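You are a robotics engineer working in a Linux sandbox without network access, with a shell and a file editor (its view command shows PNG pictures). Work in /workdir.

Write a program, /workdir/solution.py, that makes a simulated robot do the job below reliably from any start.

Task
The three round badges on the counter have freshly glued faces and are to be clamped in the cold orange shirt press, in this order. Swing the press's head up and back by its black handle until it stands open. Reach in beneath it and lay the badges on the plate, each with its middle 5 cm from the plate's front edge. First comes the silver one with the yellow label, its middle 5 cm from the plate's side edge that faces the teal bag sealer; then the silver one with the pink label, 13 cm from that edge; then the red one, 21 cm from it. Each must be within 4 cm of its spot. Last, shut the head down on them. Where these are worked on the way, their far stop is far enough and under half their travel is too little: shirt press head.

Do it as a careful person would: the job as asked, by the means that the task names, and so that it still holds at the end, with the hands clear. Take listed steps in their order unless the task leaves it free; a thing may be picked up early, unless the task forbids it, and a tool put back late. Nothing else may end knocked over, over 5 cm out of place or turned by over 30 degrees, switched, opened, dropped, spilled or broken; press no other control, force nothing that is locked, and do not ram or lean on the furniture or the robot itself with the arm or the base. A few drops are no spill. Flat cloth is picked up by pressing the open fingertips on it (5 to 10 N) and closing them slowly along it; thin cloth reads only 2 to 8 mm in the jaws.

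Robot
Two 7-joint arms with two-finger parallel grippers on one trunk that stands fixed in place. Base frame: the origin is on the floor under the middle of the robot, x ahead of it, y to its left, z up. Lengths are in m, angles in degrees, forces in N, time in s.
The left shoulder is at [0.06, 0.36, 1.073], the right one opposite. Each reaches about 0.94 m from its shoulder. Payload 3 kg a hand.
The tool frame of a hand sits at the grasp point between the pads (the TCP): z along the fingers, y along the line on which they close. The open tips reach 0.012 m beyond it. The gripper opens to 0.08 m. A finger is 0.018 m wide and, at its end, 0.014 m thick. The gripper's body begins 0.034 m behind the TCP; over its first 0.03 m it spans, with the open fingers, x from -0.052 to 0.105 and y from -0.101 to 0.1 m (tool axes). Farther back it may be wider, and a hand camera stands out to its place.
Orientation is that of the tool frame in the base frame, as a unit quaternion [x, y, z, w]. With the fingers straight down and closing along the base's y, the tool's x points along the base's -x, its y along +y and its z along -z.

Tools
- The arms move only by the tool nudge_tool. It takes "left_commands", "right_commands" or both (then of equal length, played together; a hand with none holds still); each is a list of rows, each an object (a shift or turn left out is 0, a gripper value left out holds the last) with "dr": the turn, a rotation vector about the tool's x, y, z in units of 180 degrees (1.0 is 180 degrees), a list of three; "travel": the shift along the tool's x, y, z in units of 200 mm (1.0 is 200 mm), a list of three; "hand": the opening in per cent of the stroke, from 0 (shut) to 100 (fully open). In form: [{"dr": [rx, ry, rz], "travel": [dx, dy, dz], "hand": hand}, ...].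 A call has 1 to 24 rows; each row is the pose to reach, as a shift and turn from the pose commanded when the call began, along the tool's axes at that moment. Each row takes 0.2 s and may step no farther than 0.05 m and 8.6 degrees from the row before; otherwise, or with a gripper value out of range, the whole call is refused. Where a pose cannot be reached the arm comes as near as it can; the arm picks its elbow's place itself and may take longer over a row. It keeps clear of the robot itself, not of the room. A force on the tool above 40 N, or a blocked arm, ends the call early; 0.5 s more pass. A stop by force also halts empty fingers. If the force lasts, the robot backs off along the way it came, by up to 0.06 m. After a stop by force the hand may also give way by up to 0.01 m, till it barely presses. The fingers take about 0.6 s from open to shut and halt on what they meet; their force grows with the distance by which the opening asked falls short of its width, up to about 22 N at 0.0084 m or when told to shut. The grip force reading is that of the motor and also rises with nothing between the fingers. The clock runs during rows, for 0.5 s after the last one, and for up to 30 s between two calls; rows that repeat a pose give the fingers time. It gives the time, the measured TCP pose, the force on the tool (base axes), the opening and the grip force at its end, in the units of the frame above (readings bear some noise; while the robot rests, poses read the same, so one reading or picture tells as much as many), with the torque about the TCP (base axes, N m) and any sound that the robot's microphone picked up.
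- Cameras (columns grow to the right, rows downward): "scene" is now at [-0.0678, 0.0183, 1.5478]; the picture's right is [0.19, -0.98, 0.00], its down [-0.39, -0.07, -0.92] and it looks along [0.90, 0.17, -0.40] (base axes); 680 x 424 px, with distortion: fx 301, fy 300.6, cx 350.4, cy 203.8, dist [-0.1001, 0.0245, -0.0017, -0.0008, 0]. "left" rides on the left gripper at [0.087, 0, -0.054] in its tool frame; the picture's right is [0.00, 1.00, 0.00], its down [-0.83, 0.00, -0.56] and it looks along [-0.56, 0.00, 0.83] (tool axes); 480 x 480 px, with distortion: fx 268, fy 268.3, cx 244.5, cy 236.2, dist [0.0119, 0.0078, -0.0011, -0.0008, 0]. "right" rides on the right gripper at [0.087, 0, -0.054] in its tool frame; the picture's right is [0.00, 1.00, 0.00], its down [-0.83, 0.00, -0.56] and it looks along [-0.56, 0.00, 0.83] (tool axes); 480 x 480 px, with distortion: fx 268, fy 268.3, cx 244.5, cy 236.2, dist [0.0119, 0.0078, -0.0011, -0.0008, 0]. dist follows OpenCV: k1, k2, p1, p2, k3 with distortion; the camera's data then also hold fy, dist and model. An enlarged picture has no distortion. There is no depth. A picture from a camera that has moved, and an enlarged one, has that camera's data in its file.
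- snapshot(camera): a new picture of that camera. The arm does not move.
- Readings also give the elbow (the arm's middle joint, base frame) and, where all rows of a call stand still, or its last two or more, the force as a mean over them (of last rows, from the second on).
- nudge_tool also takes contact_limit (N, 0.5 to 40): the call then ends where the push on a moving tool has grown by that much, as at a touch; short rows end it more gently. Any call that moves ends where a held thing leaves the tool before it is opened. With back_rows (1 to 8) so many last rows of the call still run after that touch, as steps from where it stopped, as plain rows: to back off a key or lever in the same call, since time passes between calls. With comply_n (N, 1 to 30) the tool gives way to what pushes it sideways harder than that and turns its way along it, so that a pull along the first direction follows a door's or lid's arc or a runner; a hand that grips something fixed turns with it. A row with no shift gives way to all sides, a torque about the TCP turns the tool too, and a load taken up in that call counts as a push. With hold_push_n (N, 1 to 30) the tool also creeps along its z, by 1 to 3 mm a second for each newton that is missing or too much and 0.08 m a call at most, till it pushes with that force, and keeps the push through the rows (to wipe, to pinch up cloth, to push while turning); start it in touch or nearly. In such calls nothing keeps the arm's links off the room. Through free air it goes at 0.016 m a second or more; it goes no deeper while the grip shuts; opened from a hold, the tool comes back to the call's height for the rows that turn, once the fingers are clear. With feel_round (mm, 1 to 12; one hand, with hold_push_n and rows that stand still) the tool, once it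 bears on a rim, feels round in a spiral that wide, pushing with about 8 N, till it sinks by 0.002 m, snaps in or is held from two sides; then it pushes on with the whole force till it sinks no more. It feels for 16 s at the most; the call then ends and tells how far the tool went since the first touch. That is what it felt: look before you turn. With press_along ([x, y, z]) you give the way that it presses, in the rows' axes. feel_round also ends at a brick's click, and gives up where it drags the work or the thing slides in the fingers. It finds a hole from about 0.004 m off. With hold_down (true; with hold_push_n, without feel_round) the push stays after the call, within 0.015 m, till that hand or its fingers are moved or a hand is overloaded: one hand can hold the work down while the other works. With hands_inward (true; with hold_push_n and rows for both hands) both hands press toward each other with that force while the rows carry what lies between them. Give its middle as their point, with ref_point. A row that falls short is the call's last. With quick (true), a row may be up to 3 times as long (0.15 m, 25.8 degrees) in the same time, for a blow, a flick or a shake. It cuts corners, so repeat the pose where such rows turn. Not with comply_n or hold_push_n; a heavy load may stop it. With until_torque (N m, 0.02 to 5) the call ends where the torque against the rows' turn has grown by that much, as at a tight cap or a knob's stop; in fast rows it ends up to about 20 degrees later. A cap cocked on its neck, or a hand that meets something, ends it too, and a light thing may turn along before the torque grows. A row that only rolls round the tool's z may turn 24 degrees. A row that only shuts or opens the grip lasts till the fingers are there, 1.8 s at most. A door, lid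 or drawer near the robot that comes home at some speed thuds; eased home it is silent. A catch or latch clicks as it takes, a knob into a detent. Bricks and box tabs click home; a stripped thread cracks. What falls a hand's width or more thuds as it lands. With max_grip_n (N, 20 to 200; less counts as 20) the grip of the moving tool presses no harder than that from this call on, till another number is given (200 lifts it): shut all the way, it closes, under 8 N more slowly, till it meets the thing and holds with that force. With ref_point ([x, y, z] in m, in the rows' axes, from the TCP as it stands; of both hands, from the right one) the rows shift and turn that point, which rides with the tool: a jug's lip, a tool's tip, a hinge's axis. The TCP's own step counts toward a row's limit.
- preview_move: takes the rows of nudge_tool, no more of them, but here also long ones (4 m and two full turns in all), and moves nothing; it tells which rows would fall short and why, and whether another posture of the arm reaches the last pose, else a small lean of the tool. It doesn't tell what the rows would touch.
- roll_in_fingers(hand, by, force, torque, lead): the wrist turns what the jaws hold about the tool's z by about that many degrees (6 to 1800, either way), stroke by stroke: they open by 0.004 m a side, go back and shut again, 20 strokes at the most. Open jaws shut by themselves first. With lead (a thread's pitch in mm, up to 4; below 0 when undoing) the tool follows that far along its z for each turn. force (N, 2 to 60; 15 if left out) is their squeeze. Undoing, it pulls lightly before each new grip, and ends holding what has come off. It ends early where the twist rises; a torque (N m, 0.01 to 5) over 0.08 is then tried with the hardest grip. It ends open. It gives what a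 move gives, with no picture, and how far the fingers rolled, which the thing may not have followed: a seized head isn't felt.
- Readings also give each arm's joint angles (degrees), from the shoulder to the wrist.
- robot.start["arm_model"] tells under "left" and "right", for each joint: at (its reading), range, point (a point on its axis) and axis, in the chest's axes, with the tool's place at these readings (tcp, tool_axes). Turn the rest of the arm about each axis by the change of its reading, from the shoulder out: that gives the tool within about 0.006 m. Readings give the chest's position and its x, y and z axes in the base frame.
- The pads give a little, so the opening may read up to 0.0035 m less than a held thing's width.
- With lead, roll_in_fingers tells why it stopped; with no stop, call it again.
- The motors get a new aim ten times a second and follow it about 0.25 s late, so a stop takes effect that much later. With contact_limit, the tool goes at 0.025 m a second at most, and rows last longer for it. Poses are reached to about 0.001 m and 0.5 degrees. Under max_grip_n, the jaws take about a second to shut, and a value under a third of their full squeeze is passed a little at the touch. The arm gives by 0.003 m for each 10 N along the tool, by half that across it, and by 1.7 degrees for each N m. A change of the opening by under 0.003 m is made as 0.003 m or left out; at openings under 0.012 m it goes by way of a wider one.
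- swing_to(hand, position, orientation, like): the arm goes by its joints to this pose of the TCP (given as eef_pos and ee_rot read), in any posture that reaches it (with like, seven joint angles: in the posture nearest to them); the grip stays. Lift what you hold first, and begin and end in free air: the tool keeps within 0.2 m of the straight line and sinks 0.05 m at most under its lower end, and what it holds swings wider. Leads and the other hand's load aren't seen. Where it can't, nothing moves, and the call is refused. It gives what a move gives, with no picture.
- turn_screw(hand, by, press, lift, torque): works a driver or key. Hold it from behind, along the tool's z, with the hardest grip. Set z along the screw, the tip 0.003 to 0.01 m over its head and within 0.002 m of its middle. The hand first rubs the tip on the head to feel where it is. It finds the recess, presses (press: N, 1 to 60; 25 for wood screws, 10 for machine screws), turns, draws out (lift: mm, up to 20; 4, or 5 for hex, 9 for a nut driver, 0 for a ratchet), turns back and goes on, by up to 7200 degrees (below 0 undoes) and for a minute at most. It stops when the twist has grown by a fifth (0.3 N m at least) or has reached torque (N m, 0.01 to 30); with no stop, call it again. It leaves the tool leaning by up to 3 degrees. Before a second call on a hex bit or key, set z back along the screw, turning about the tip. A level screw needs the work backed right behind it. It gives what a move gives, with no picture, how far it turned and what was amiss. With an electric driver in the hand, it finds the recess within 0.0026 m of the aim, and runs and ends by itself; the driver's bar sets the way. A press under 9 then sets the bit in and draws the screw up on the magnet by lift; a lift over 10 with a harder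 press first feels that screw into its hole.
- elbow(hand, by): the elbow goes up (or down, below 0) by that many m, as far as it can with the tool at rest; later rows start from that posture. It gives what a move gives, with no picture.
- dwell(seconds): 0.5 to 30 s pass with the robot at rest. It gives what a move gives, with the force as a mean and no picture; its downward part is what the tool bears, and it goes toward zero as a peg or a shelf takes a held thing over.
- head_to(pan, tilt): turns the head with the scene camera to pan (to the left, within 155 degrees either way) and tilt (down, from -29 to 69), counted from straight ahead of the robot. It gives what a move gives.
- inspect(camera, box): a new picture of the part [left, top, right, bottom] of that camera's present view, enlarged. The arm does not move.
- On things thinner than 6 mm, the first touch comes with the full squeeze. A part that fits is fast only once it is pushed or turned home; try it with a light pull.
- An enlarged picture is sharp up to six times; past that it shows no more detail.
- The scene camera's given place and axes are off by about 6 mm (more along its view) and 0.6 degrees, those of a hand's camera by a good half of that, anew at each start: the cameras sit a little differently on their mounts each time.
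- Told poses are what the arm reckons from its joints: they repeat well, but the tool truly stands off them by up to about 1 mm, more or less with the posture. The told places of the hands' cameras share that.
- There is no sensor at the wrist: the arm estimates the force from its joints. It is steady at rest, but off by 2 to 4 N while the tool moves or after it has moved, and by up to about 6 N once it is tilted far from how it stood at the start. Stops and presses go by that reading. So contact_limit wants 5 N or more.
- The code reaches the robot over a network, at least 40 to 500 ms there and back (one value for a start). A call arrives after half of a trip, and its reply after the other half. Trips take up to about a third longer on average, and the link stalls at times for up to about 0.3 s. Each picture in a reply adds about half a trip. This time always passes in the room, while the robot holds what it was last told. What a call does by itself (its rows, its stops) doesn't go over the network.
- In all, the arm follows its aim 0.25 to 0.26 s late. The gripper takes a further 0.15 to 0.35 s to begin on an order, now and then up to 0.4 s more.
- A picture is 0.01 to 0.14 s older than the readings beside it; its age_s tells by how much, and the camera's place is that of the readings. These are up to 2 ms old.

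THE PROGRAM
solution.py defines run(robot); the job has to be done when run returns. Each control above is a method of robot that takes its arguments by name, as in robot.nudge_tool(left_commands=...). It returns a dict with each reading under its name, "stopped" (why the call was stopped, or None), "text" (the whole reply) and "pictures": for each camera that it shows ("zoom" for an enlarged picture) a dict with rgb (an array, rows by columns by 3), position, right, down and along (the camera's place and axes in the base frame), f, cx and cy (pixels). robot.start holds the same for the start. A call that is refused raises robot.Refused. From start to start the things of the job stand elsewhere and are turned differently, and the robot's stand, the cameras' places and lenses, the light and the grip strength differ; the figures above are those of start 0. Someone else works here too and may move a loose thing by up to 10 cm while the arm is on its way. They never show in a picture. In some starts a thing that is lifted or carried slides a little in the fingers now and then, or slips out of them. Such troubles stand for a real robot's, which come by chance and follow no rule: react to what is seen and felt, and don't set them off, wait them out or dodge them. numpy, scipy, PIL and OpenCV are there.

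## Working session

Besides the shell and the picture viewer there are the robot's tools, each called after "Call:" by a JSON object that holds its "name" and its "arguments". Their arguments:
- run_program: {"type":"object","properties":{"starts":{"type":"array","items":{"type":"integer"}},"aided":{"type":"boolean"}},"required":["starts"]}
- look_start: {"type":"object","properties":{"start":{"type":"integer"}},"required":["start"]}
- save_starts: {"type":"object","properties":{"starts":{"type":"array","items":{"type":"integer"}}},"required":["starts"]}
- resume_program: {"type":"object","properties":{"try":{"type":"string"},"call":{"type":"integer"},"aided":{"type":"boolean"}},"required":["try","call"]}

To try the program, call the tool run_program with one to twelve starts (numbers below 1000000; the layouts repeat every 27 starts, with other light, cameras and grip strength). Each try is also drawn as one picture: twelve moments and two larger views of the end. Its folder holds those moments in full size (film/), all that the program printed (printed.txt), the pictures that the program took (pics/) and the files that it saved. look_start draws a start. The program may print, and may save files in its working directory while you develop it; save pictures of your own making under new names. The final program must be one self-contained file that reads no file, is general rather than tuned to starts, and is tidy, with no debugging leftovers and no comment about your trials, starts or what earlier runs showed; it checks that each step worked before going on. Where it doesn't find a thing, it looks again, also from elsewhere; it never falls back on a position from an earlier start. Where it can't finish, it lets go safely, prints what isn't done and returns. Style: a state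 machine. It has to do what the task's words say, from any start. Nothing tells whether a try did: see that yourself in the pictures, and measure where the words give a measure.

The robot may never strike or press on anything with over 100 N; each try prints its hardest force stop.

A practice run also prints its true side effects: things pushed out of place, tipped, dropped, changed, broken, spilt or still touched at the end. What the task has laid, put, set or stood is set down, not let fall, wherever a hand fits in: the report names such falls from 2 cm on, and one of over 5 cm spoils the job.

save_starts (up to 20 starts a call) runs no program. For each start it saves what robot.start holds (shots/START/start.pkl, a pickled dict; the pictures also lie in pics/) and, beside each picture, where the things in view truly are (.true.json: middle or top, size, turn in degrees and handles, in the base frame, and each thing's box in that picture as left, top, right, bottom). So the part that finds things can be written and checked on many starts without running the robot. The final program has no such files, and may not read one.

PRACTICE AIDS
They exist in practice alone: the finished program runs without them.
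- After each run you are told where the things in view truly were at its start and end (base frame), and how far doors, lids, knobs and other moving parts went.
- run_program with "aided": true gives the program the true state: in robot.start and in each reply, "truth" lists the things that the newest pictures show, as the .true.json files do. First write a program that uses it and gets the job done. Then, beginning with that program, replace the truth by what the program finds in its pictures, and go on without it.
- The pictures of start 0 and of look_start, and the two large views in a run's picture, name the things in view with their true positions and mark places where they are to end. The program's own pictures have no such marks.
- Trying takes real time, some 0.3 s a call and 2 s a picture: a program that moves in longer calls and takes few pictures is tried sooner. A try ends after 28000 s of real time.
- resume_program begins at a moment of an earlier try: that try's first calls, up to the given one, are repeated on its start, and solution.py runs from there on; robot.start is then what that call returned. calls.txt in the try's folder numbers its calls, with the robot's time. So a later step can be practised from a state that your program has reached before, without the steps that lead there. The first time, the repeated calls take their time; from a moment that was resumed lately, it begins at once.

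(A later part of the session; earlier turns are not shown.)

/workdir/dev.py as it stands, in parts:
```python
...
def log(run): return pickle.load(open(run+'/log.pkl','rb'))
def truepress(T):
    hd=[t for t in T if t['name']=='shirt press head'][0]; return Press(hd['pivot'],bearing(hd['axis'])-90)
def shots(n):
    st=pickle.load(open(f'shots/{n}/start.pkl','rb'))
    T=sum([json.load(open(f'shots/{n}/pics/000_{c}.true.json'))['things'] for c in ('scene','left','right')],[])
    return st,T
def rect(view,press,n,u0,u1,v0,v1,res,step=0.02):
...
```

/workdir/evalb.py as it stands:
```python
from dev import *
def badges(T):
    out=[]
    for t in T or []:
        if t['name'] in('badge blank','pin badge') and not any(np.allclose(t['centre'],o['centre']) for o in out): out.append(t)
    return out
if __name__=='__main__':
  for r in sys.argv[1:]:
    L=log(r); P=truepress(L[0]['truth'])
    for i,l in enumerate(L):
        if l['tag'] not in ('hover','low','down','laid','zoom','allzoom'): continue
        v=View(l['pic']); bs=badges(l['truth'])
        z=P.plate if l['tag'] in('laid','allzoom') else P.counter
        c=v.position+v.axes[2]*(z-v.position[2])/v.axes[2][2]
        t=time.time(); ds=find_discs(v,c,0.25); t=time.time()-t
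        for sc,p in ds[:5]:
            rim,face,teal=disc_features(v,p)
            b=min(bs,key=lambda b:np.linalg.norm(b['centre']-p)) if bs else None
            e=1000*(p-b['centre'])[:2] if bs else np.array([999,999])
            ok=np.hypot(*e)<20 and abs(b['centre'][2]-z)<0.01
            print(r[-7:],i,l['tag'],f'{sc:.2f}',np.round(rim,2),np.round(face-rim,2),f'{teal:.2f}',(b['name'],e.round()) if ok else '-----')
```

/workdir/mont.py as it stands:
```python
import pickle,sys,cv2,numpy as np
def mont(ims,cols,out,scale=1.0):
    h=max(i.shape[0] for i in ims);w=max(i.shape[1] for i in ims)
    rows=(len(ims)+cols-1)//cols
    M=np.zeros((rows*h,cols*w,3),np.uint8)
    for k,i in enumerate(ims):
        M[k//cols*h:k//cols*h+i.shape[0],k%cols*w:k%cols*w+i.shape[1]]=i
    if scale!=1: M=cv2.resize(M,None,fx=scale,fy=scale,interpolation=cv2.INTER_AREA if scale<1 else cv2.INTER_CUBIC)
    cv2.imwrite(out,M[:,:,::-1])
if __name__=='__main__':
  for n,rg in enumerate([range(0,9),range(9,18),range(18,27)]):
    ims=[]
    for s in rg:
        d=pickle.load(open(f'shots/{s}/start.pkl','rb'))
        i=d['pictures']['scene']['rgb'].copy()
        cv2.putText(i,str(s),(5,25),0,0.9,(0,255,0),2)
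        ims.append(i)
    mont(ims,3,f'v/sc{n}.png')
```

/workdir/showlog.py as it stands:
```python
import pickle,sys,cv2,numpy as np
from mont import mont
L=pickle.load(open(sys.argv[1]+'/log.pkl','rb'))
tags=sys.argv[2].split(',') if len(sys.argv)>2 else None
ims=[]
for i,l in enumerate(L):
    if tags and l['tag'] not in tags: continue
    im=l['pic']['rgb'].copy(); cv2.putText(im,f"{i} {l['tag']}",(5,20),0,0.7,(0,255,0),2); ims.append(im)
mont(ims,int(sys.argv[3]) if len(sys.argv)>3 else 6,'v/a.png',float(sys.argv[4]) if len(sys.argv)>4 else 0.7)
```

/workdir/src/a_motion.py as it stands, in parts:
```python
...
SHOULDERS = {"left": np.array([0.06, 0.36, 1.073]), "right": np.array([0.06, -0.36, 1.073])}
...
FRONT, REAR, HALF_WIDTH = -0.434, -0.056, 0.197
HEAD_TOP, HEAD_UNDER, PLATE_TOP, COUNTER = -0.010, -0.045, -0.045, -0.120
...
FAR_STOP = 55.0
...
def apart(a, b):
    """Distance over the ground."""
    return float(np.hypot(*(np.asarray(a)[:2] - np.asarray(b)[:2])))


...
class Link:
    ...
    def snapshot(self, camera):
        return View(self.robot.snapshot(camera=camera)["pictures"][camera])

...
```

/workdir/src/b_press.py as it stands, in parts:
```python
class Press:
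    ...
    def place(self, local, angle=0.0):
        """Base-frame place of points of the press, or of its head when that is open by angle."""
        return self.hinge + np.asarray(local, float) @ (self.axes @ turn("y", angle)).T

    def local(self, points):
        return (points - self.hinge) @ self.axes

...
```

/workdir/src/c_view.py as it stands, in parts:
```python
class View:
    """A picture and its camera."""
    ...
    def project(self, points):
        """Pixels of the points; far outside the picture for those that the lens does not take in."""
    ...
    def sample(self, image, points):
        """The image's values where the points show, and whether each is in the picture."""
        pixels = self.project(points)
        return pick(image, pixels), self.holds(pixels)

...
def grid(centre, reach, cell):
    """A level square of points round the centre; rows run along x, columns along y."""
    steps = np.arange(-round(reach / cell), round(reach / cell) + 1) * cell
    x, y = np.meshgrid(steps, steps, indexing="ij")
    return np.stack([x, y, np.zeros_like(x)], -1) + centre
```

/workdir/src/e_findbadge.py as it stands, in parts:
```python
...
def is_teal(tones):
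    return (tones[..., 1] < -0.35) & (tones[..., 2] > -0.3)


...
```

View /workdir/v/b.png

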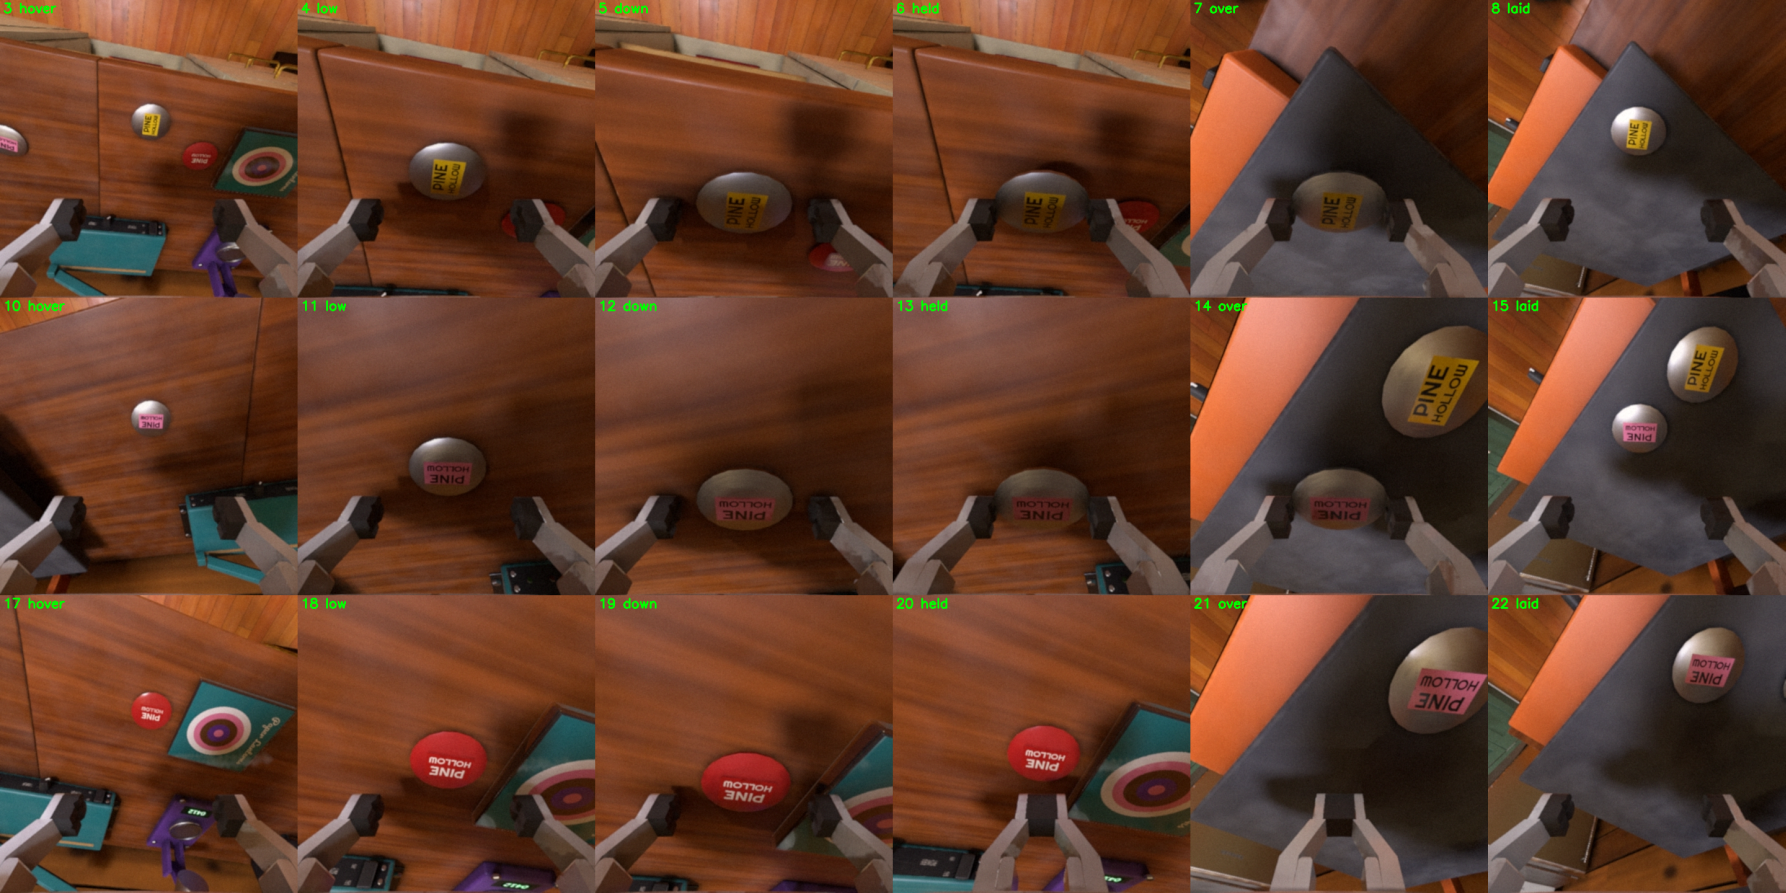

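View /workdir/v/a.png

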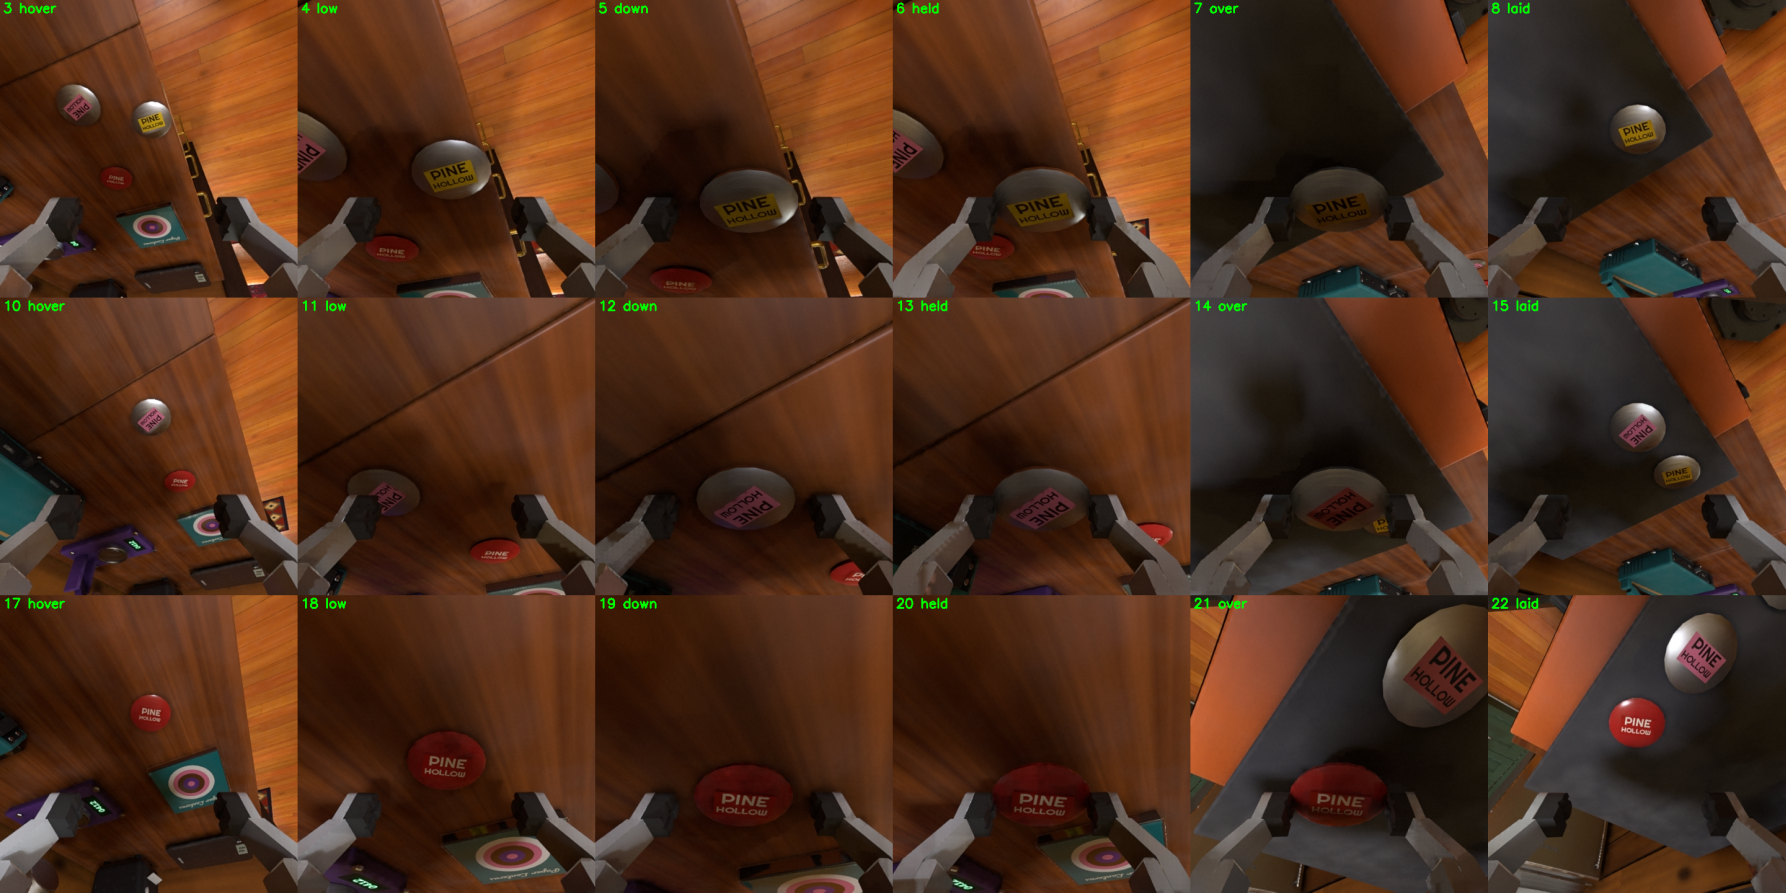

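```bash
cd /workdir && cat > t2.py <<'E'
from dev import *
from evalb import badges
ims=[]
for n in range(27):
    st,T=shots(n); P=truepress(T)
    bs=badges(T)
    print(n,'hinge',P.hinge.round(3),'yaw',round(P.yaw),' | '.join(f"{b['name'][:3]} {P.local(np.array(b['centre']))[:2].round(2)} L{apart(b['centre'],SHOULDERS['left']):.2f} R{apart(b['centre'],SHOULDERS['right']):.2f}" for b in bs))
E
python t2.py
```

```text
0 hinge [ 0.993 -0.185  1.   ] yaw 0 bad [-0.42  0.63] L0.52 R0.95 | bad [-0.35  0.41] L0.60 R0.83 | pin [-0.37  0.72] L0.59 R1.05
1 hinge [ 0.993 -0.185  1.   ] yaw 0 bad [-0.26  0.68] L0.69 R1.09 | bad [-0.35  0.45] L0.59 R0.86 | pin [-0.38  0.74] L0.59 R1.07
2 hinge [ 0.993 -0.285  1.   ] yaw 0 bad [-0.3   0.29] L0.73 R0.73 | bad [-0.3   0.44] L0.67 R0.82 | pin [-0.42  0.56] L0.52 R0.82
3 hinge [ 0.993 -0.185  1.   ] yaw 0 bad [-0.38  0.48] L0.55 R0.86 | bad [-0.43  0.62] L0.51 R0.94 | pin [-0.41  0.74] L0.55 R1.05
4 hinge [ 0.993 -0.185  1.   ] yaw 0 bad [-0.4   0.47] L0.54 R0.83 | bad [-0.24  0.55] L0.69 R1.00 | pin [-0.43  0.59] L0.51 R0.92
5 hinge [ 0.993 -0.185  1.   ] yaw 0 bad [-0.45  0.4 ] L0.51 R0.75 | bad [-0.24  0.38] L0.71 R0.89 | pin [-0.41  0.61] L0.53 R0.94
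6 hinge [ 0.993 -0.185  1.   ] yaw 0 bad [-0.32  0.53] L0.62 R0.94 | bad [-0.45  0.56] L0.49 R0.88 | pin [-0.43  0.64] L0.51 R0.96
7 hinge [ 0.993 -0.185  1.   ] yaw 0 bad [-0.3  0.4] L0.65 R0.86 | bad [-0.21  0.57] L0.72 R1.04 | pin [-0.39  0.62] L0.55 R0.96
8 hinge [ 0.993 -0.235  1.   ] yaw 0 bad [-0.32  0.54] L0.62 R0.91 | bad [-0.23  0.38] L0.73 R0.87 | pin [-0.41  0.56] L0.52 R0.86
9 hinge [ 0.993 -0.185  1.   ] yaw 0 bad [-0.39  0.42] L0.56 R0.81 | bad [-0.28  0.44] L0.66 R0.89 | pin [-0.43  0.64] L0.52 R0.96
10 hinge [ 0.993 -0.185  1.   ] yaw 0 bad [-0.32  0.4 ] L0.63 R0.84 | bad [-0.44  0.53] L0.49 R0.86 | pin [-0.41  0.64] L0.53 R0.97
11 hinge [ 0.993 -0.185  1.   ] yaw 0 bad [-0.25  0.61] L0.69 R1.04 | bad [-0.26  0.44] L0.68 R0.91 | pin [-0.37  0.62] L0.57 R0.98
12 hinge [ 0.536 -0.868  1.   ] yaw -45 bad [-0.46  0.66] L0.75 R0.68 | bad [-0.38  0.6 ] L0.83 R0.66 | pin [-0.36  0.75] L0.87 R0.80
13 hinge [ 0.993 -0.235  1.   ] yaw 0 bad [-0.42  0.42] L0.54 R0.75 | bad [-0.32  0.34] L0.66 R0.77 | pin [-0.41  0.5 ] L0.53 R0.81
14 hinge [ 0.993 -0.185  1.   ] yaw 0 bad [-0.26  0.42] L0.69 R0.90 | bad [-0.41  0.49] L0.53 R0.85 | pin [-0.43  0.6 ] L0.51 R0.92
15 hinge [ 0.993 -0.135  1.   ] yaw 0 bad [-0.27  0.43] L0.67 R0.93 | bad [-0.26  0.55] L0.68 R1.03 | pin [-0.4   0.72] L0.57 R1.08
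16 hinge [ 0.993 -0.135  1.   ] yaw 0 bad [-0.21  0.39] L0.73 R0.95 | bad [-0.46  0.59] L0.48 R0.94 | pin [-0.39  0.65] L0.57 R1.03
17 hinge [ 0.993 -0.185  1.   ] yaw 0 bad [-0.36  0.63] L0.58 R0.99 | bad [-0.39  0.33] L0.58 R0.74 | pin [-0.42  0.73] L0.55 R1.05
18 hinge [ 0.993 -0.185  1.   ] yaw 0 bad [-0.28  0.27] L0.71 R0.79 | bad [-0.25  0.71] L0.70 R1.12 | pin [-0.36  0.69] L0.59 R1.03
19 hinge [ 0.993 -0.185  1.   ] yaw 0 bad [-0.45  0.32] L0.54 R0.69 | bad [-0.36  0.41] L0.59 R0.82 | pin [-0.42  0.56] L0.51 R0.90
20 hinge [ 0.993 -0.185  1.   ] yaw 0 bad [-0.28  0.47] L0.65 R0.92 | bad [-0.41  0.39] L0.55 R0.77 | pin [-0.41  0.55] L0.52 R0.89
21 hinge [ 0.993 -0.185  1.   ] yaw 0 bad [-0.23  0.64] L0.71 R1.07 | bad [-0.27  0.77] L0.70 R1.15 | pin [-0.4   0.59] L0.54 R0.93
22 hinge [ 0.993 -0.185  1.   ] yaw 0 bad [-0.39  0.29] L0.61 R0.71 | bad [-0.27  0.57] L0.67 R1.00 | pin [-0.41  0.55] L0.52 R0.90
23 hinge [ 0.993 -0.185  1.   ] yaw 0 bad [-0.3   0.44] L0.64 R0.88 | bad [-0.43  0.43] L0.52 R0.79 | pin [-0.43  0.71] L0.53 R1.02
24 hinge [ 0.993 -0.235  1.   ] yaw 0 bad [-0.33  0.39] L0.64 R0.80 | bad [-0.41  0.31] L0.59 R0.68 | pin [-0.41  0.52] L0.53 R0.83
25 hinge [ 0.993 -0.135  1.   ] yaw 0 bad [-0.23  0.5 ] L0.71 R1.01 | bad [-0.24  0.6 ] L0.70 R1.07 | pin [-0.42  0.69] L0.55 R1.05
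26 hinge [ 0.607 -0.797  1.   ] yaw -45 bad [-0.25  0.4 ] L0.95 R0.65 | bad [-0.25  0.56] L0.96 R0.77 | pin [-0.39  0.62] L0.84 R0.77
```

```bash
cd /workdir && cat > t3.py <<'E'
from dev import *
ims=[]
for n in [0,1,2,3,4,5,6,7,8,9,10,11,12,26,20]:
    st,T=shots(n); P=truepress(T)
    v=View(st['pictures']['scene'])
    im=rect(v,P,COUNTER,-0.55,0.1,-0.3,1.15,0.0025,0.1)
    cv2.putText(im,str(n),(250,50),0,0.9,(255,255,0),2)
    ims.append(im)
mont(ims,3,'v/a.png')
E
python t3.py
```

```text
(no output)
```

View /workdir/v/a.png

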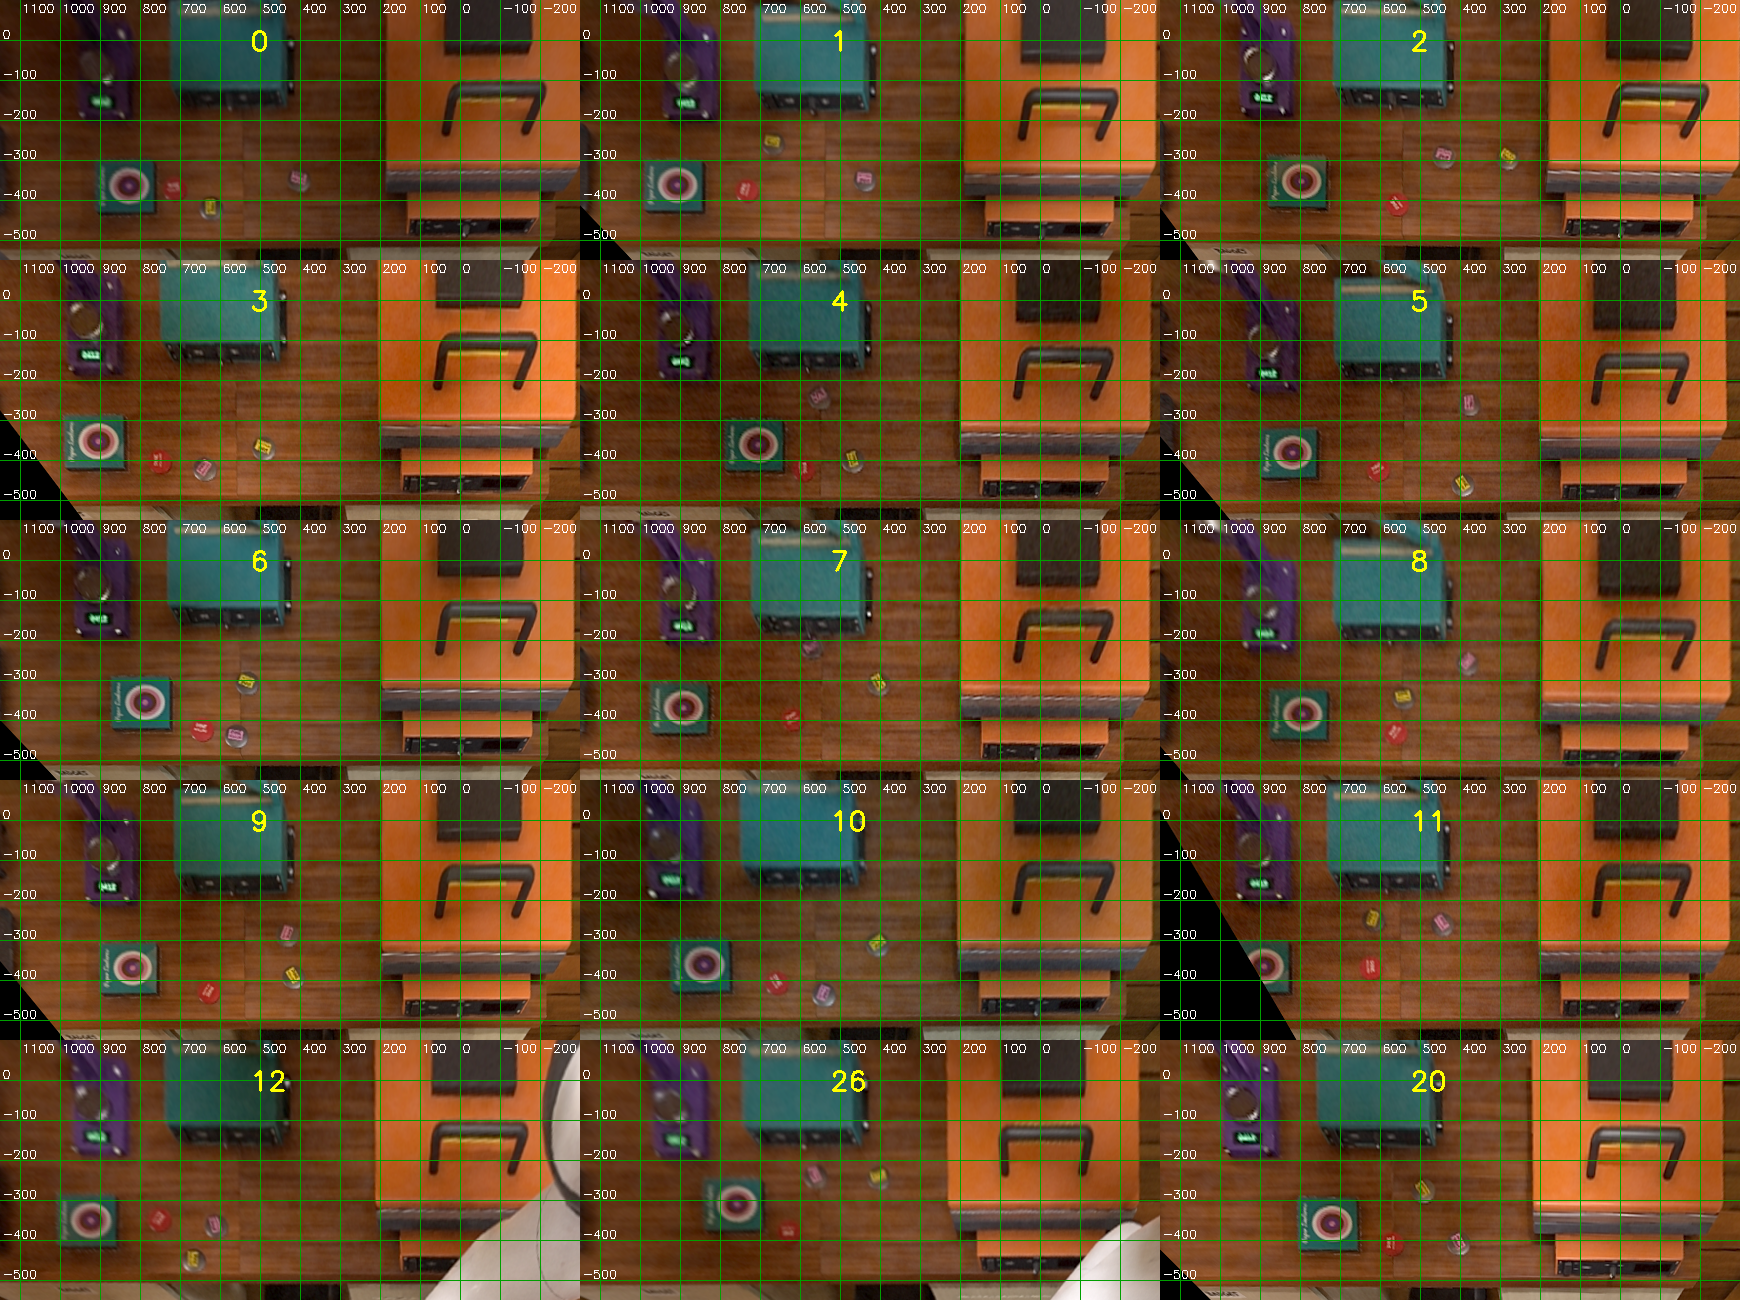

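```bash
cd /workdir && cat > t4.py <<'E'
from dev import *
L=log('runs/014_start0'); L2=log('runs/014_start2')
ims=[]
for l in [L[3],L[10],L[17]]+[x for x in L2 if x['tag']=='hover']:
    im=cv2.resize(l['pic']['rgb'][240:],None,fx=2,fy=2,interpolation=cv2.INTER_CUBIC); ims.append((255*(im/255.)**0.7).astype(np.uint8))
mont(ims,2,'v/a.png')
for l in L[:6]: print(l['tag'],l['pic']['rgb'].shape)
E
python t4.py
```

```text
press (480, 480, 3)
open (424, 680, 3)
zoom (423, 680, 3)
hover (480, 480, 3)
low (480, 480, 3)
down (480, 480, 3)
```

View /workdir/v/a.png

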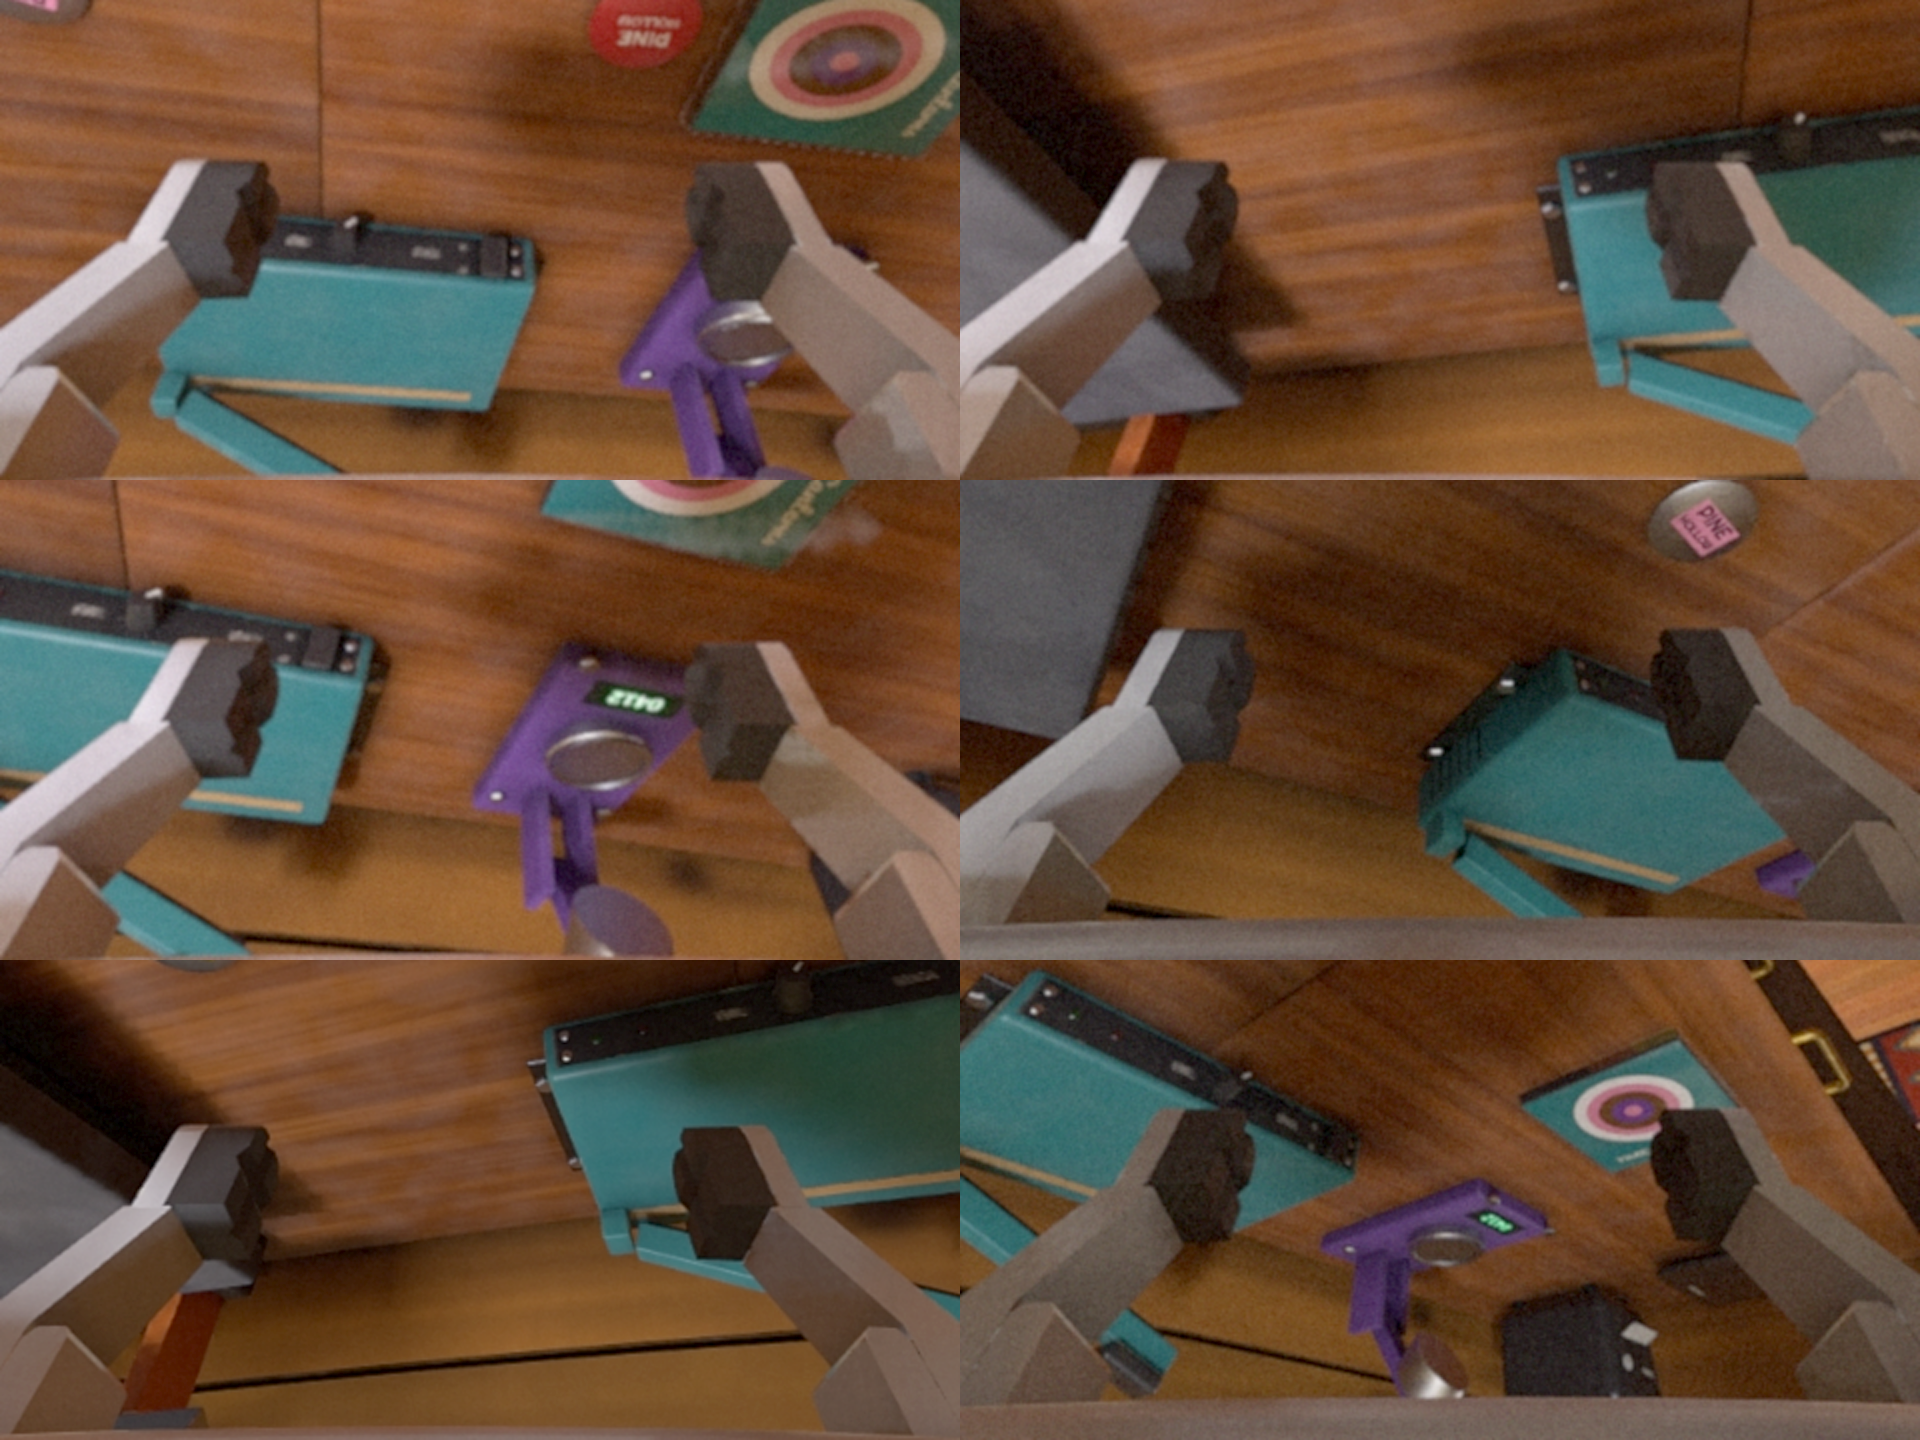

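```bash
cd /workdir && cat > t4.py <<'E'
from dev import *
L=log('runs/014_start0'); L2=log('runs/014_start2'); P=truepress(L[0]['truth']); P2=truepress(L2[0]['truth'])
h2=[x for x in L2 if x['tag']=='hover']
def tri(obs):
    def r(p): return np.concatenate([View(l['pic']).project(Q.place(p))-[x/2,y/2+240] for l,Q,x,y in obs])
    s=least_squares(r,[-0.15,0.6,-0.1]); return (s.x-[0,0,COUNTER]).round(3),np.abs(s.fun).max().round(1)
print('far bottom',tri([(L[3],P,533,240),(L[17],P,372,157),(h2[2],P2,398,175)]))
print('far top',tri([(L[3],P,533,285),(L[17],P,362,200),(h2[2],P2,394,212)]))
print('near bottom',tri([(L[10],P,600,157),(h2[1],P2,547,68),(h2[2],P2,78,12),(h2[0],P2,605,170)]))
print('near top',tri([(L[10],P,603,203),(h2[1],P2,550,118),(h2[2],P2,35,55),(h2[0],P2,620,220)]))
print('knob',tri([(L[3],P,352,222),(L[10],P,841,119),(L[17],P,152,115),(h2[1],P2,797,7),(h2[2],P2,287,116)]))
print('purple front',tri([(L[17],P,565,165),(h2[2],P2,520,220)]))
print('purple die',tri([(L[17],P,598,280),(h2[2],P2,487,288),(L[3],P,745,338)]))
print('purple top die',tri([(L[17],P,620,450),(h2[2],P2,475,410)]))
E
python t4.py
```

```text
far bottom (array([-0.171,  0.698,  0.002]), np.float64(3.5))
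far top (array([-0.174,  0.696,  0.035]), np.float64(4.0))
near bottom (array([-0.177,  0.442,  0.006]), np.float64(3.4))
near top (array([-0.182,  0.44 ,  0.043]), np.float64(4.4))
knob (array([-0.194,  0.571,  0.017]), np.float64(4.7))
purple front (array([-0.204,  0.82 ,  0.005]), np.float64(2.2))
purple die (array([-0.118,  0.873,  0.032]), np.float64(3.7))
purple top die (array([-0.104,  0.878,  0.123]), np.float64(2.1))
```

```bash
cd /workdir && grep -h -i -o ".\{0,120\}\(short\|reach\).\{0,200\}" runs/*/printed.txt | cut -c1-330 | sort | uniq | head -12; ls runs/014_start2; head -c 600 runs/014_start2/calls.txt; python showlog.py runs/014_start12 open,zoom,all,allzoom,shut 3 0.9; cp v/a.png v/b.png;  python showlog.py runs/014_start0 open,zoom,all,allzoom,shut 3 0.9
```

```text
0.6263 -0.3227  1.0726] F [7.7 0.8 6.3] w 0.0 gf 16.0 q [-88, -8, 91, 150, -4, -32, -168] elb 1.3861  right hand out of reach, approached as far as the arm can: row 15 (row 15: joint 6 at its end (1 is at the shoulder); short by 0.003 m and 1.0 degrees)
51.7>55.3 ang 55.0 bar [ 4.  2. -0.] F -7.4 0.4 0.1 0.0799 ('13', '63') right hand out of reach, approached as far as the arm can: row 13 (row 13: the arm is stretched; short by 0.004 m and 0.0 degrees)
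dict_keys(['stopped', 'text', 'right hand would fall short', 'truth', 'pictures'])
right hand would fall short: row 2 (row 2: the arm is stretched; short by 0.127 m and 0.0 degrees; no clear posture reaches the last pose from here)
calls.txt
film
film.png
log.pkl
pics
printed.txt
solution.py
1 2.6 s nudge_tool
2 4.2 s swing_to
3 6.4 s nudge_tool
4 6.4 s snapshot
5 11.8 s nudge_tool
6 13.6 s nudge_tool
7 16.8 s nudge_tool
8 18.4 s nudge_tool
9 19.4 s nudge_tool
10 20.5 s nudge_tool
11 21.5 s nudge_tool
12 22.6 s nudge_tool
13 23.7 s nudge_tool
14 24.8 s nudge_tool
15 25.9 s nudge_tool
16 27.0 s nudge_tool
17 28.1 s nudge_tool
18 29.2 s nudge_tool
19 30.3 s nudge_tool
20 31.4 s nudge_tool
21 32.5 s nudge_tool
22 33.6 s nudge_tool
23 34.7 s nudge_tool
24 35.9 s nudge_tool
25 37.5 s nudge_tool
26 39.2 s nudge_tool
27 43.2 s nudge_tool
28 43.9 s nudge_tool
29 45.1 s nudge_tool
30 46.5 
```

View /workdir/v/b.png

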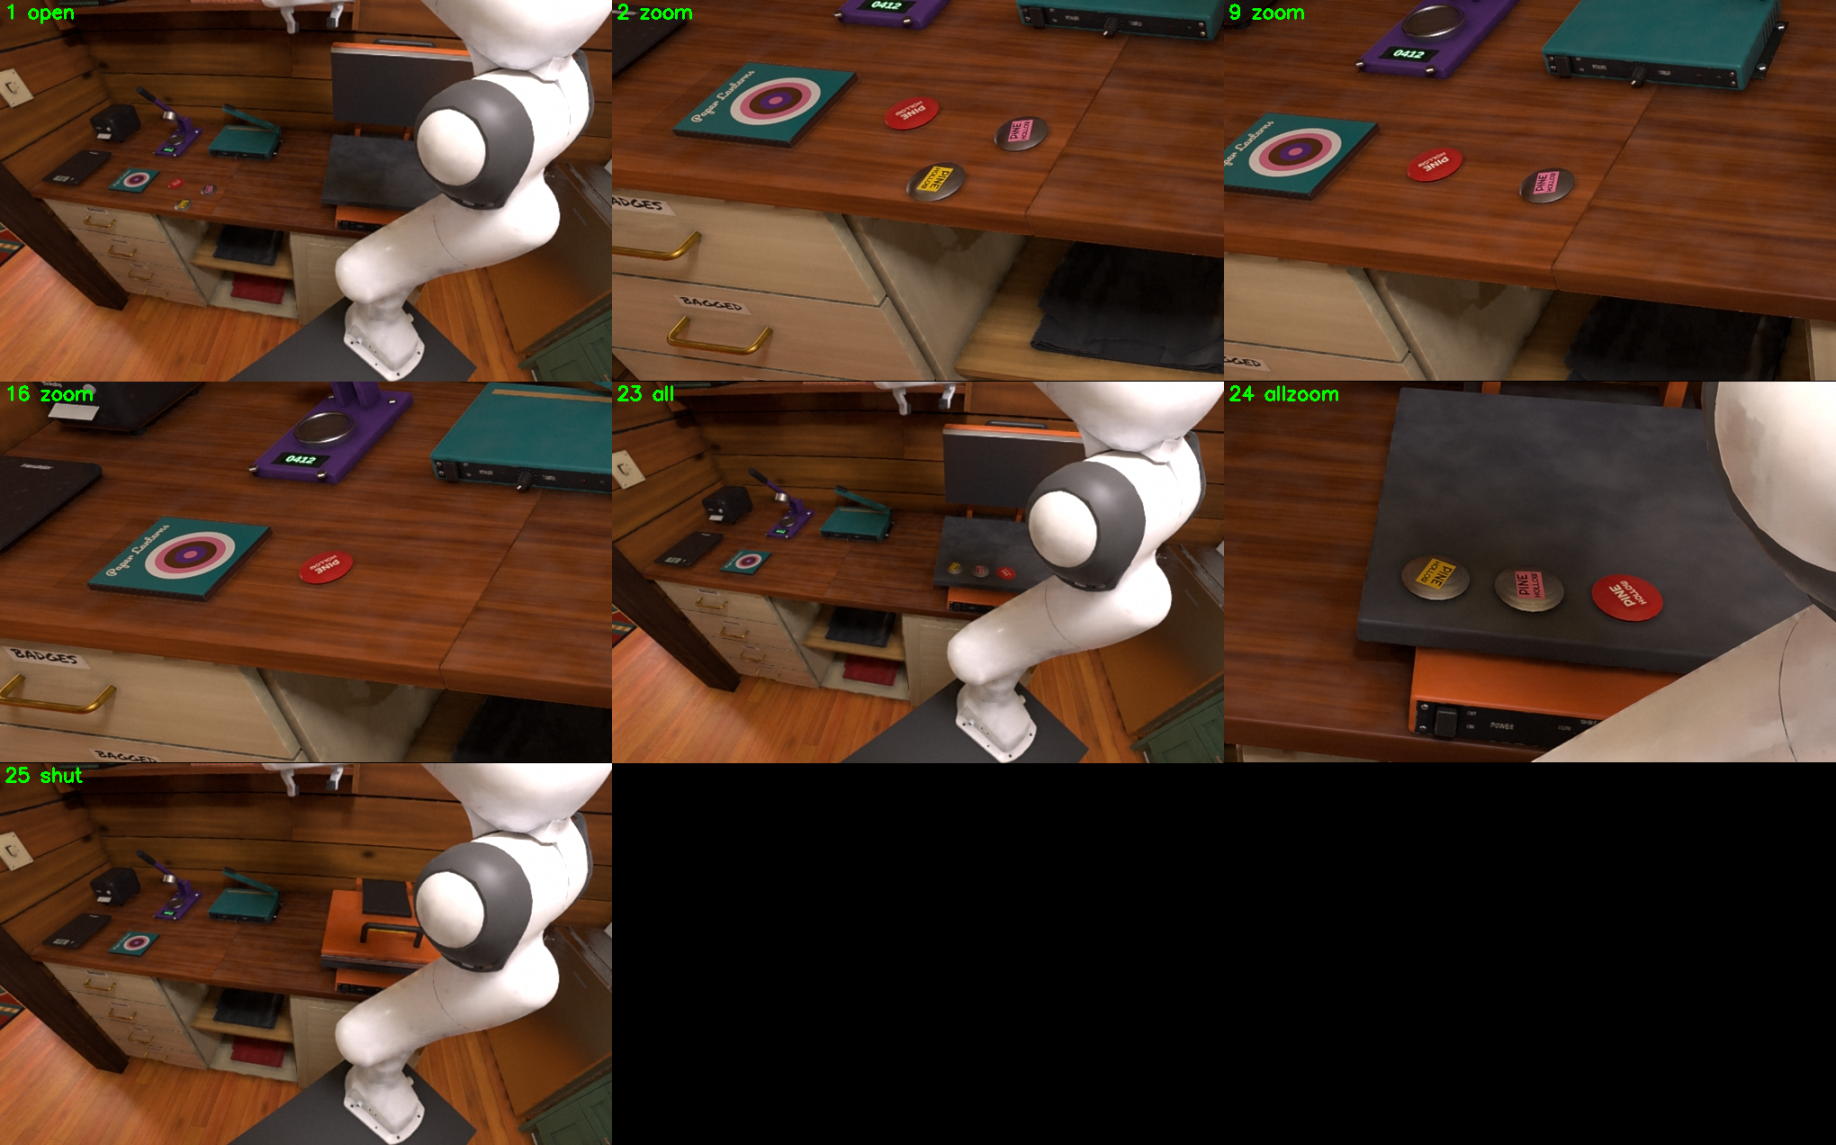

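```bash
cd /workdir && cat > t5.py <<'E'
from dev import *
from evalb import badges
def head_angle(view, press):
    angles = np.arange(0.0, FAR_STOP + 6.0)
    across = np.linspace(-0.17, 0.17, 35)
    paint, shade = (view.sample(view.orange, np.array([press.place([[FRONT, v, rise] for v in across], angle) for angle in angles]))[0] for rise in (HEAD_TOP - 0.004, HEAD_UNDER - 0.002))
    contrast = np.percentile(paint - shade, 70, axis=1)
    return angles[contrast.argmax()], contrast.max(), np.sort(contrast[np.abs(angles-angles[contrast.argmax()])>8])[-1]
for r in glob.glob('runs/014*'):
    L=log(r); P=truepress(L[0]['truth'])
    for l in L:
        if l['tag'] in('open','all','shut'): print(r,l['tag'],[t['now'] for t in l['truth'] if 'now' in t],np.round(head_angle(View(l['pic']),P)))
print([tuple(int(x) for x in head_angle(View(shots(n)[0]['pictures']['scene']),truepress(shots(n)[1]))) for n in range(40)])
def sealer(view,press):
    points = press.place(grid([0.0, 0.0, COUNTER + 0.04], 1.0, 0.01))
    tones, inside = view.sample(view.tones, points)
    local = press.local(points)
    teal = is_teal(tones) & inside & (np.abs(local[..., 0] + 0.15) < 0.35)
    count, _, stats, centres = cv2.connectedComponentsWithStats(teal.astype(np.uint8))
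    o=np.argsort(-stats[1:,4])[:3]+1
    return [(int(stats[k,4]),int(centres[k][0]-100)) for k in o]
for n in range(0,40): print(sealer(View(shots(n)[0]['pictures']['scene']),truepress(shots(n)[1])),end=' ')
E
python t5.py
```

```text
runs/014_start2 open [55.0] [54. 95. 26.]
runs/014_start2 all [55.0] [54. 95. 26.]
runs/014_start2 shut [0.7] [ 1. 81. 40.]
runs/014_start0 open [55.0] [57. 76. 24.]
runs/014_start0 all [55.0] [57. 72. 25.]
runs/014_start0 shut [0.8] [ 1. 82. 51.]
runs/014_start12 open [54.8] [ 55. 103.  21.]
runs/014_start12 all [54.8] [ 55. 102.  21.]
runs/014_start12 shut [0.7] [ 4. 62. 40.]
[(1, 60, 44), (2, 74, 59), (0, 89, 38), (1, 88, 60), (0, 66, 35), (1, 72, 38), (1, 80, 43), (0, 79, 37), (0, 46, 36), (0, 81, 37), (1, 60, 34), (0, 79, 31), (3, 70, 63), (1, 95, 41), (0, 85, 55), (2, 80, 30), (1, 77, 51), (1, 88, 40), (1, 99, 50), (0, 90, 41), (0, 90, 63), (1, 83, 47), (0, 83, 39), (1, 97, 36), (0, 78, 27), (1, 68, 38), (1, 72, 49), (1, 74, 27), (3, 78, 32), (1, 91, 38), (0, 88, 43), (0, 74, 45), (1, 68, 38), (0, 99, 42), (0, 83, 54), (1, 73, 53), (0, 69, 37), (1, 73, 46), (1, 81, 32), (4, 77, 71)]
[(580, 56), (34, 79), (16, 75)] [(560, 55), (61, 86)] [(560, 56), (32, 76), (1, 71)] [(573, 58), (27, 86), (12, 82)] [(542, 56), (75, 68), (1, 84)] [(505, 55), (49, 78), (3, 85)] [(595, 57), (82, 76), (4, 65)] [(529, 56), (20, 85), (6, 80)] [(540, 56), (52, 75), (2, 84)] [(523, 55), (46, 80), (3, 85)] [(676, 58), (82, 81), (10, 87)] [(566, 57), (9, 81), (7, 87)] [(505, 57), (14, 83), (5, 82)] [(556, 58), (81, 63), (3, 85)] [(561, 58), (73, 79), (1, 86)] [(586, 57), (7, 85), (7, 92)] [(569, 57), (28, 82), (7, 86)] [(570, 57), (21, 84), (1, 88)] [(527, 56), (44, 81), (11, 75)] [(547, 57), (48, 67), (7, 61)] [(564, 59), (74, 70), (8, 89)] [(548, 56), (56, 87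), (2, 85)] [(549, 56), (28, 67), (12, 63)] [(561, 56), (57, 84)] [(583, 57), (88, 65), (3, 85)] [(550, 56), (49, 85), (9, 80)] [(574, 57), (9, 74), (8, 67)] [(573, 57), (71, 81), (1, 69)] [(582, 57), (51, 85), (9, 90)] [(592, 59), (44, 80), (4, 66)] [(535, 55), (25, 83), (2, 87)] [(597, 57), (32, 67), (9, 72)] [(565, 56), (62, 80), (3, 86)] [(568, 56), (23, 76), (6, 79)] [(543, 55), (63, 83), (3, 84)] [(574, 58), (16, 81), (7, 73)] [(555, 56), (64, 79), (3, 84)] [(521, 56), (63, 80), (1, 84)] [(552, 55), (14, 88), (8, 88)] [(363, 59), (87, 62), (9, 84)] 
```

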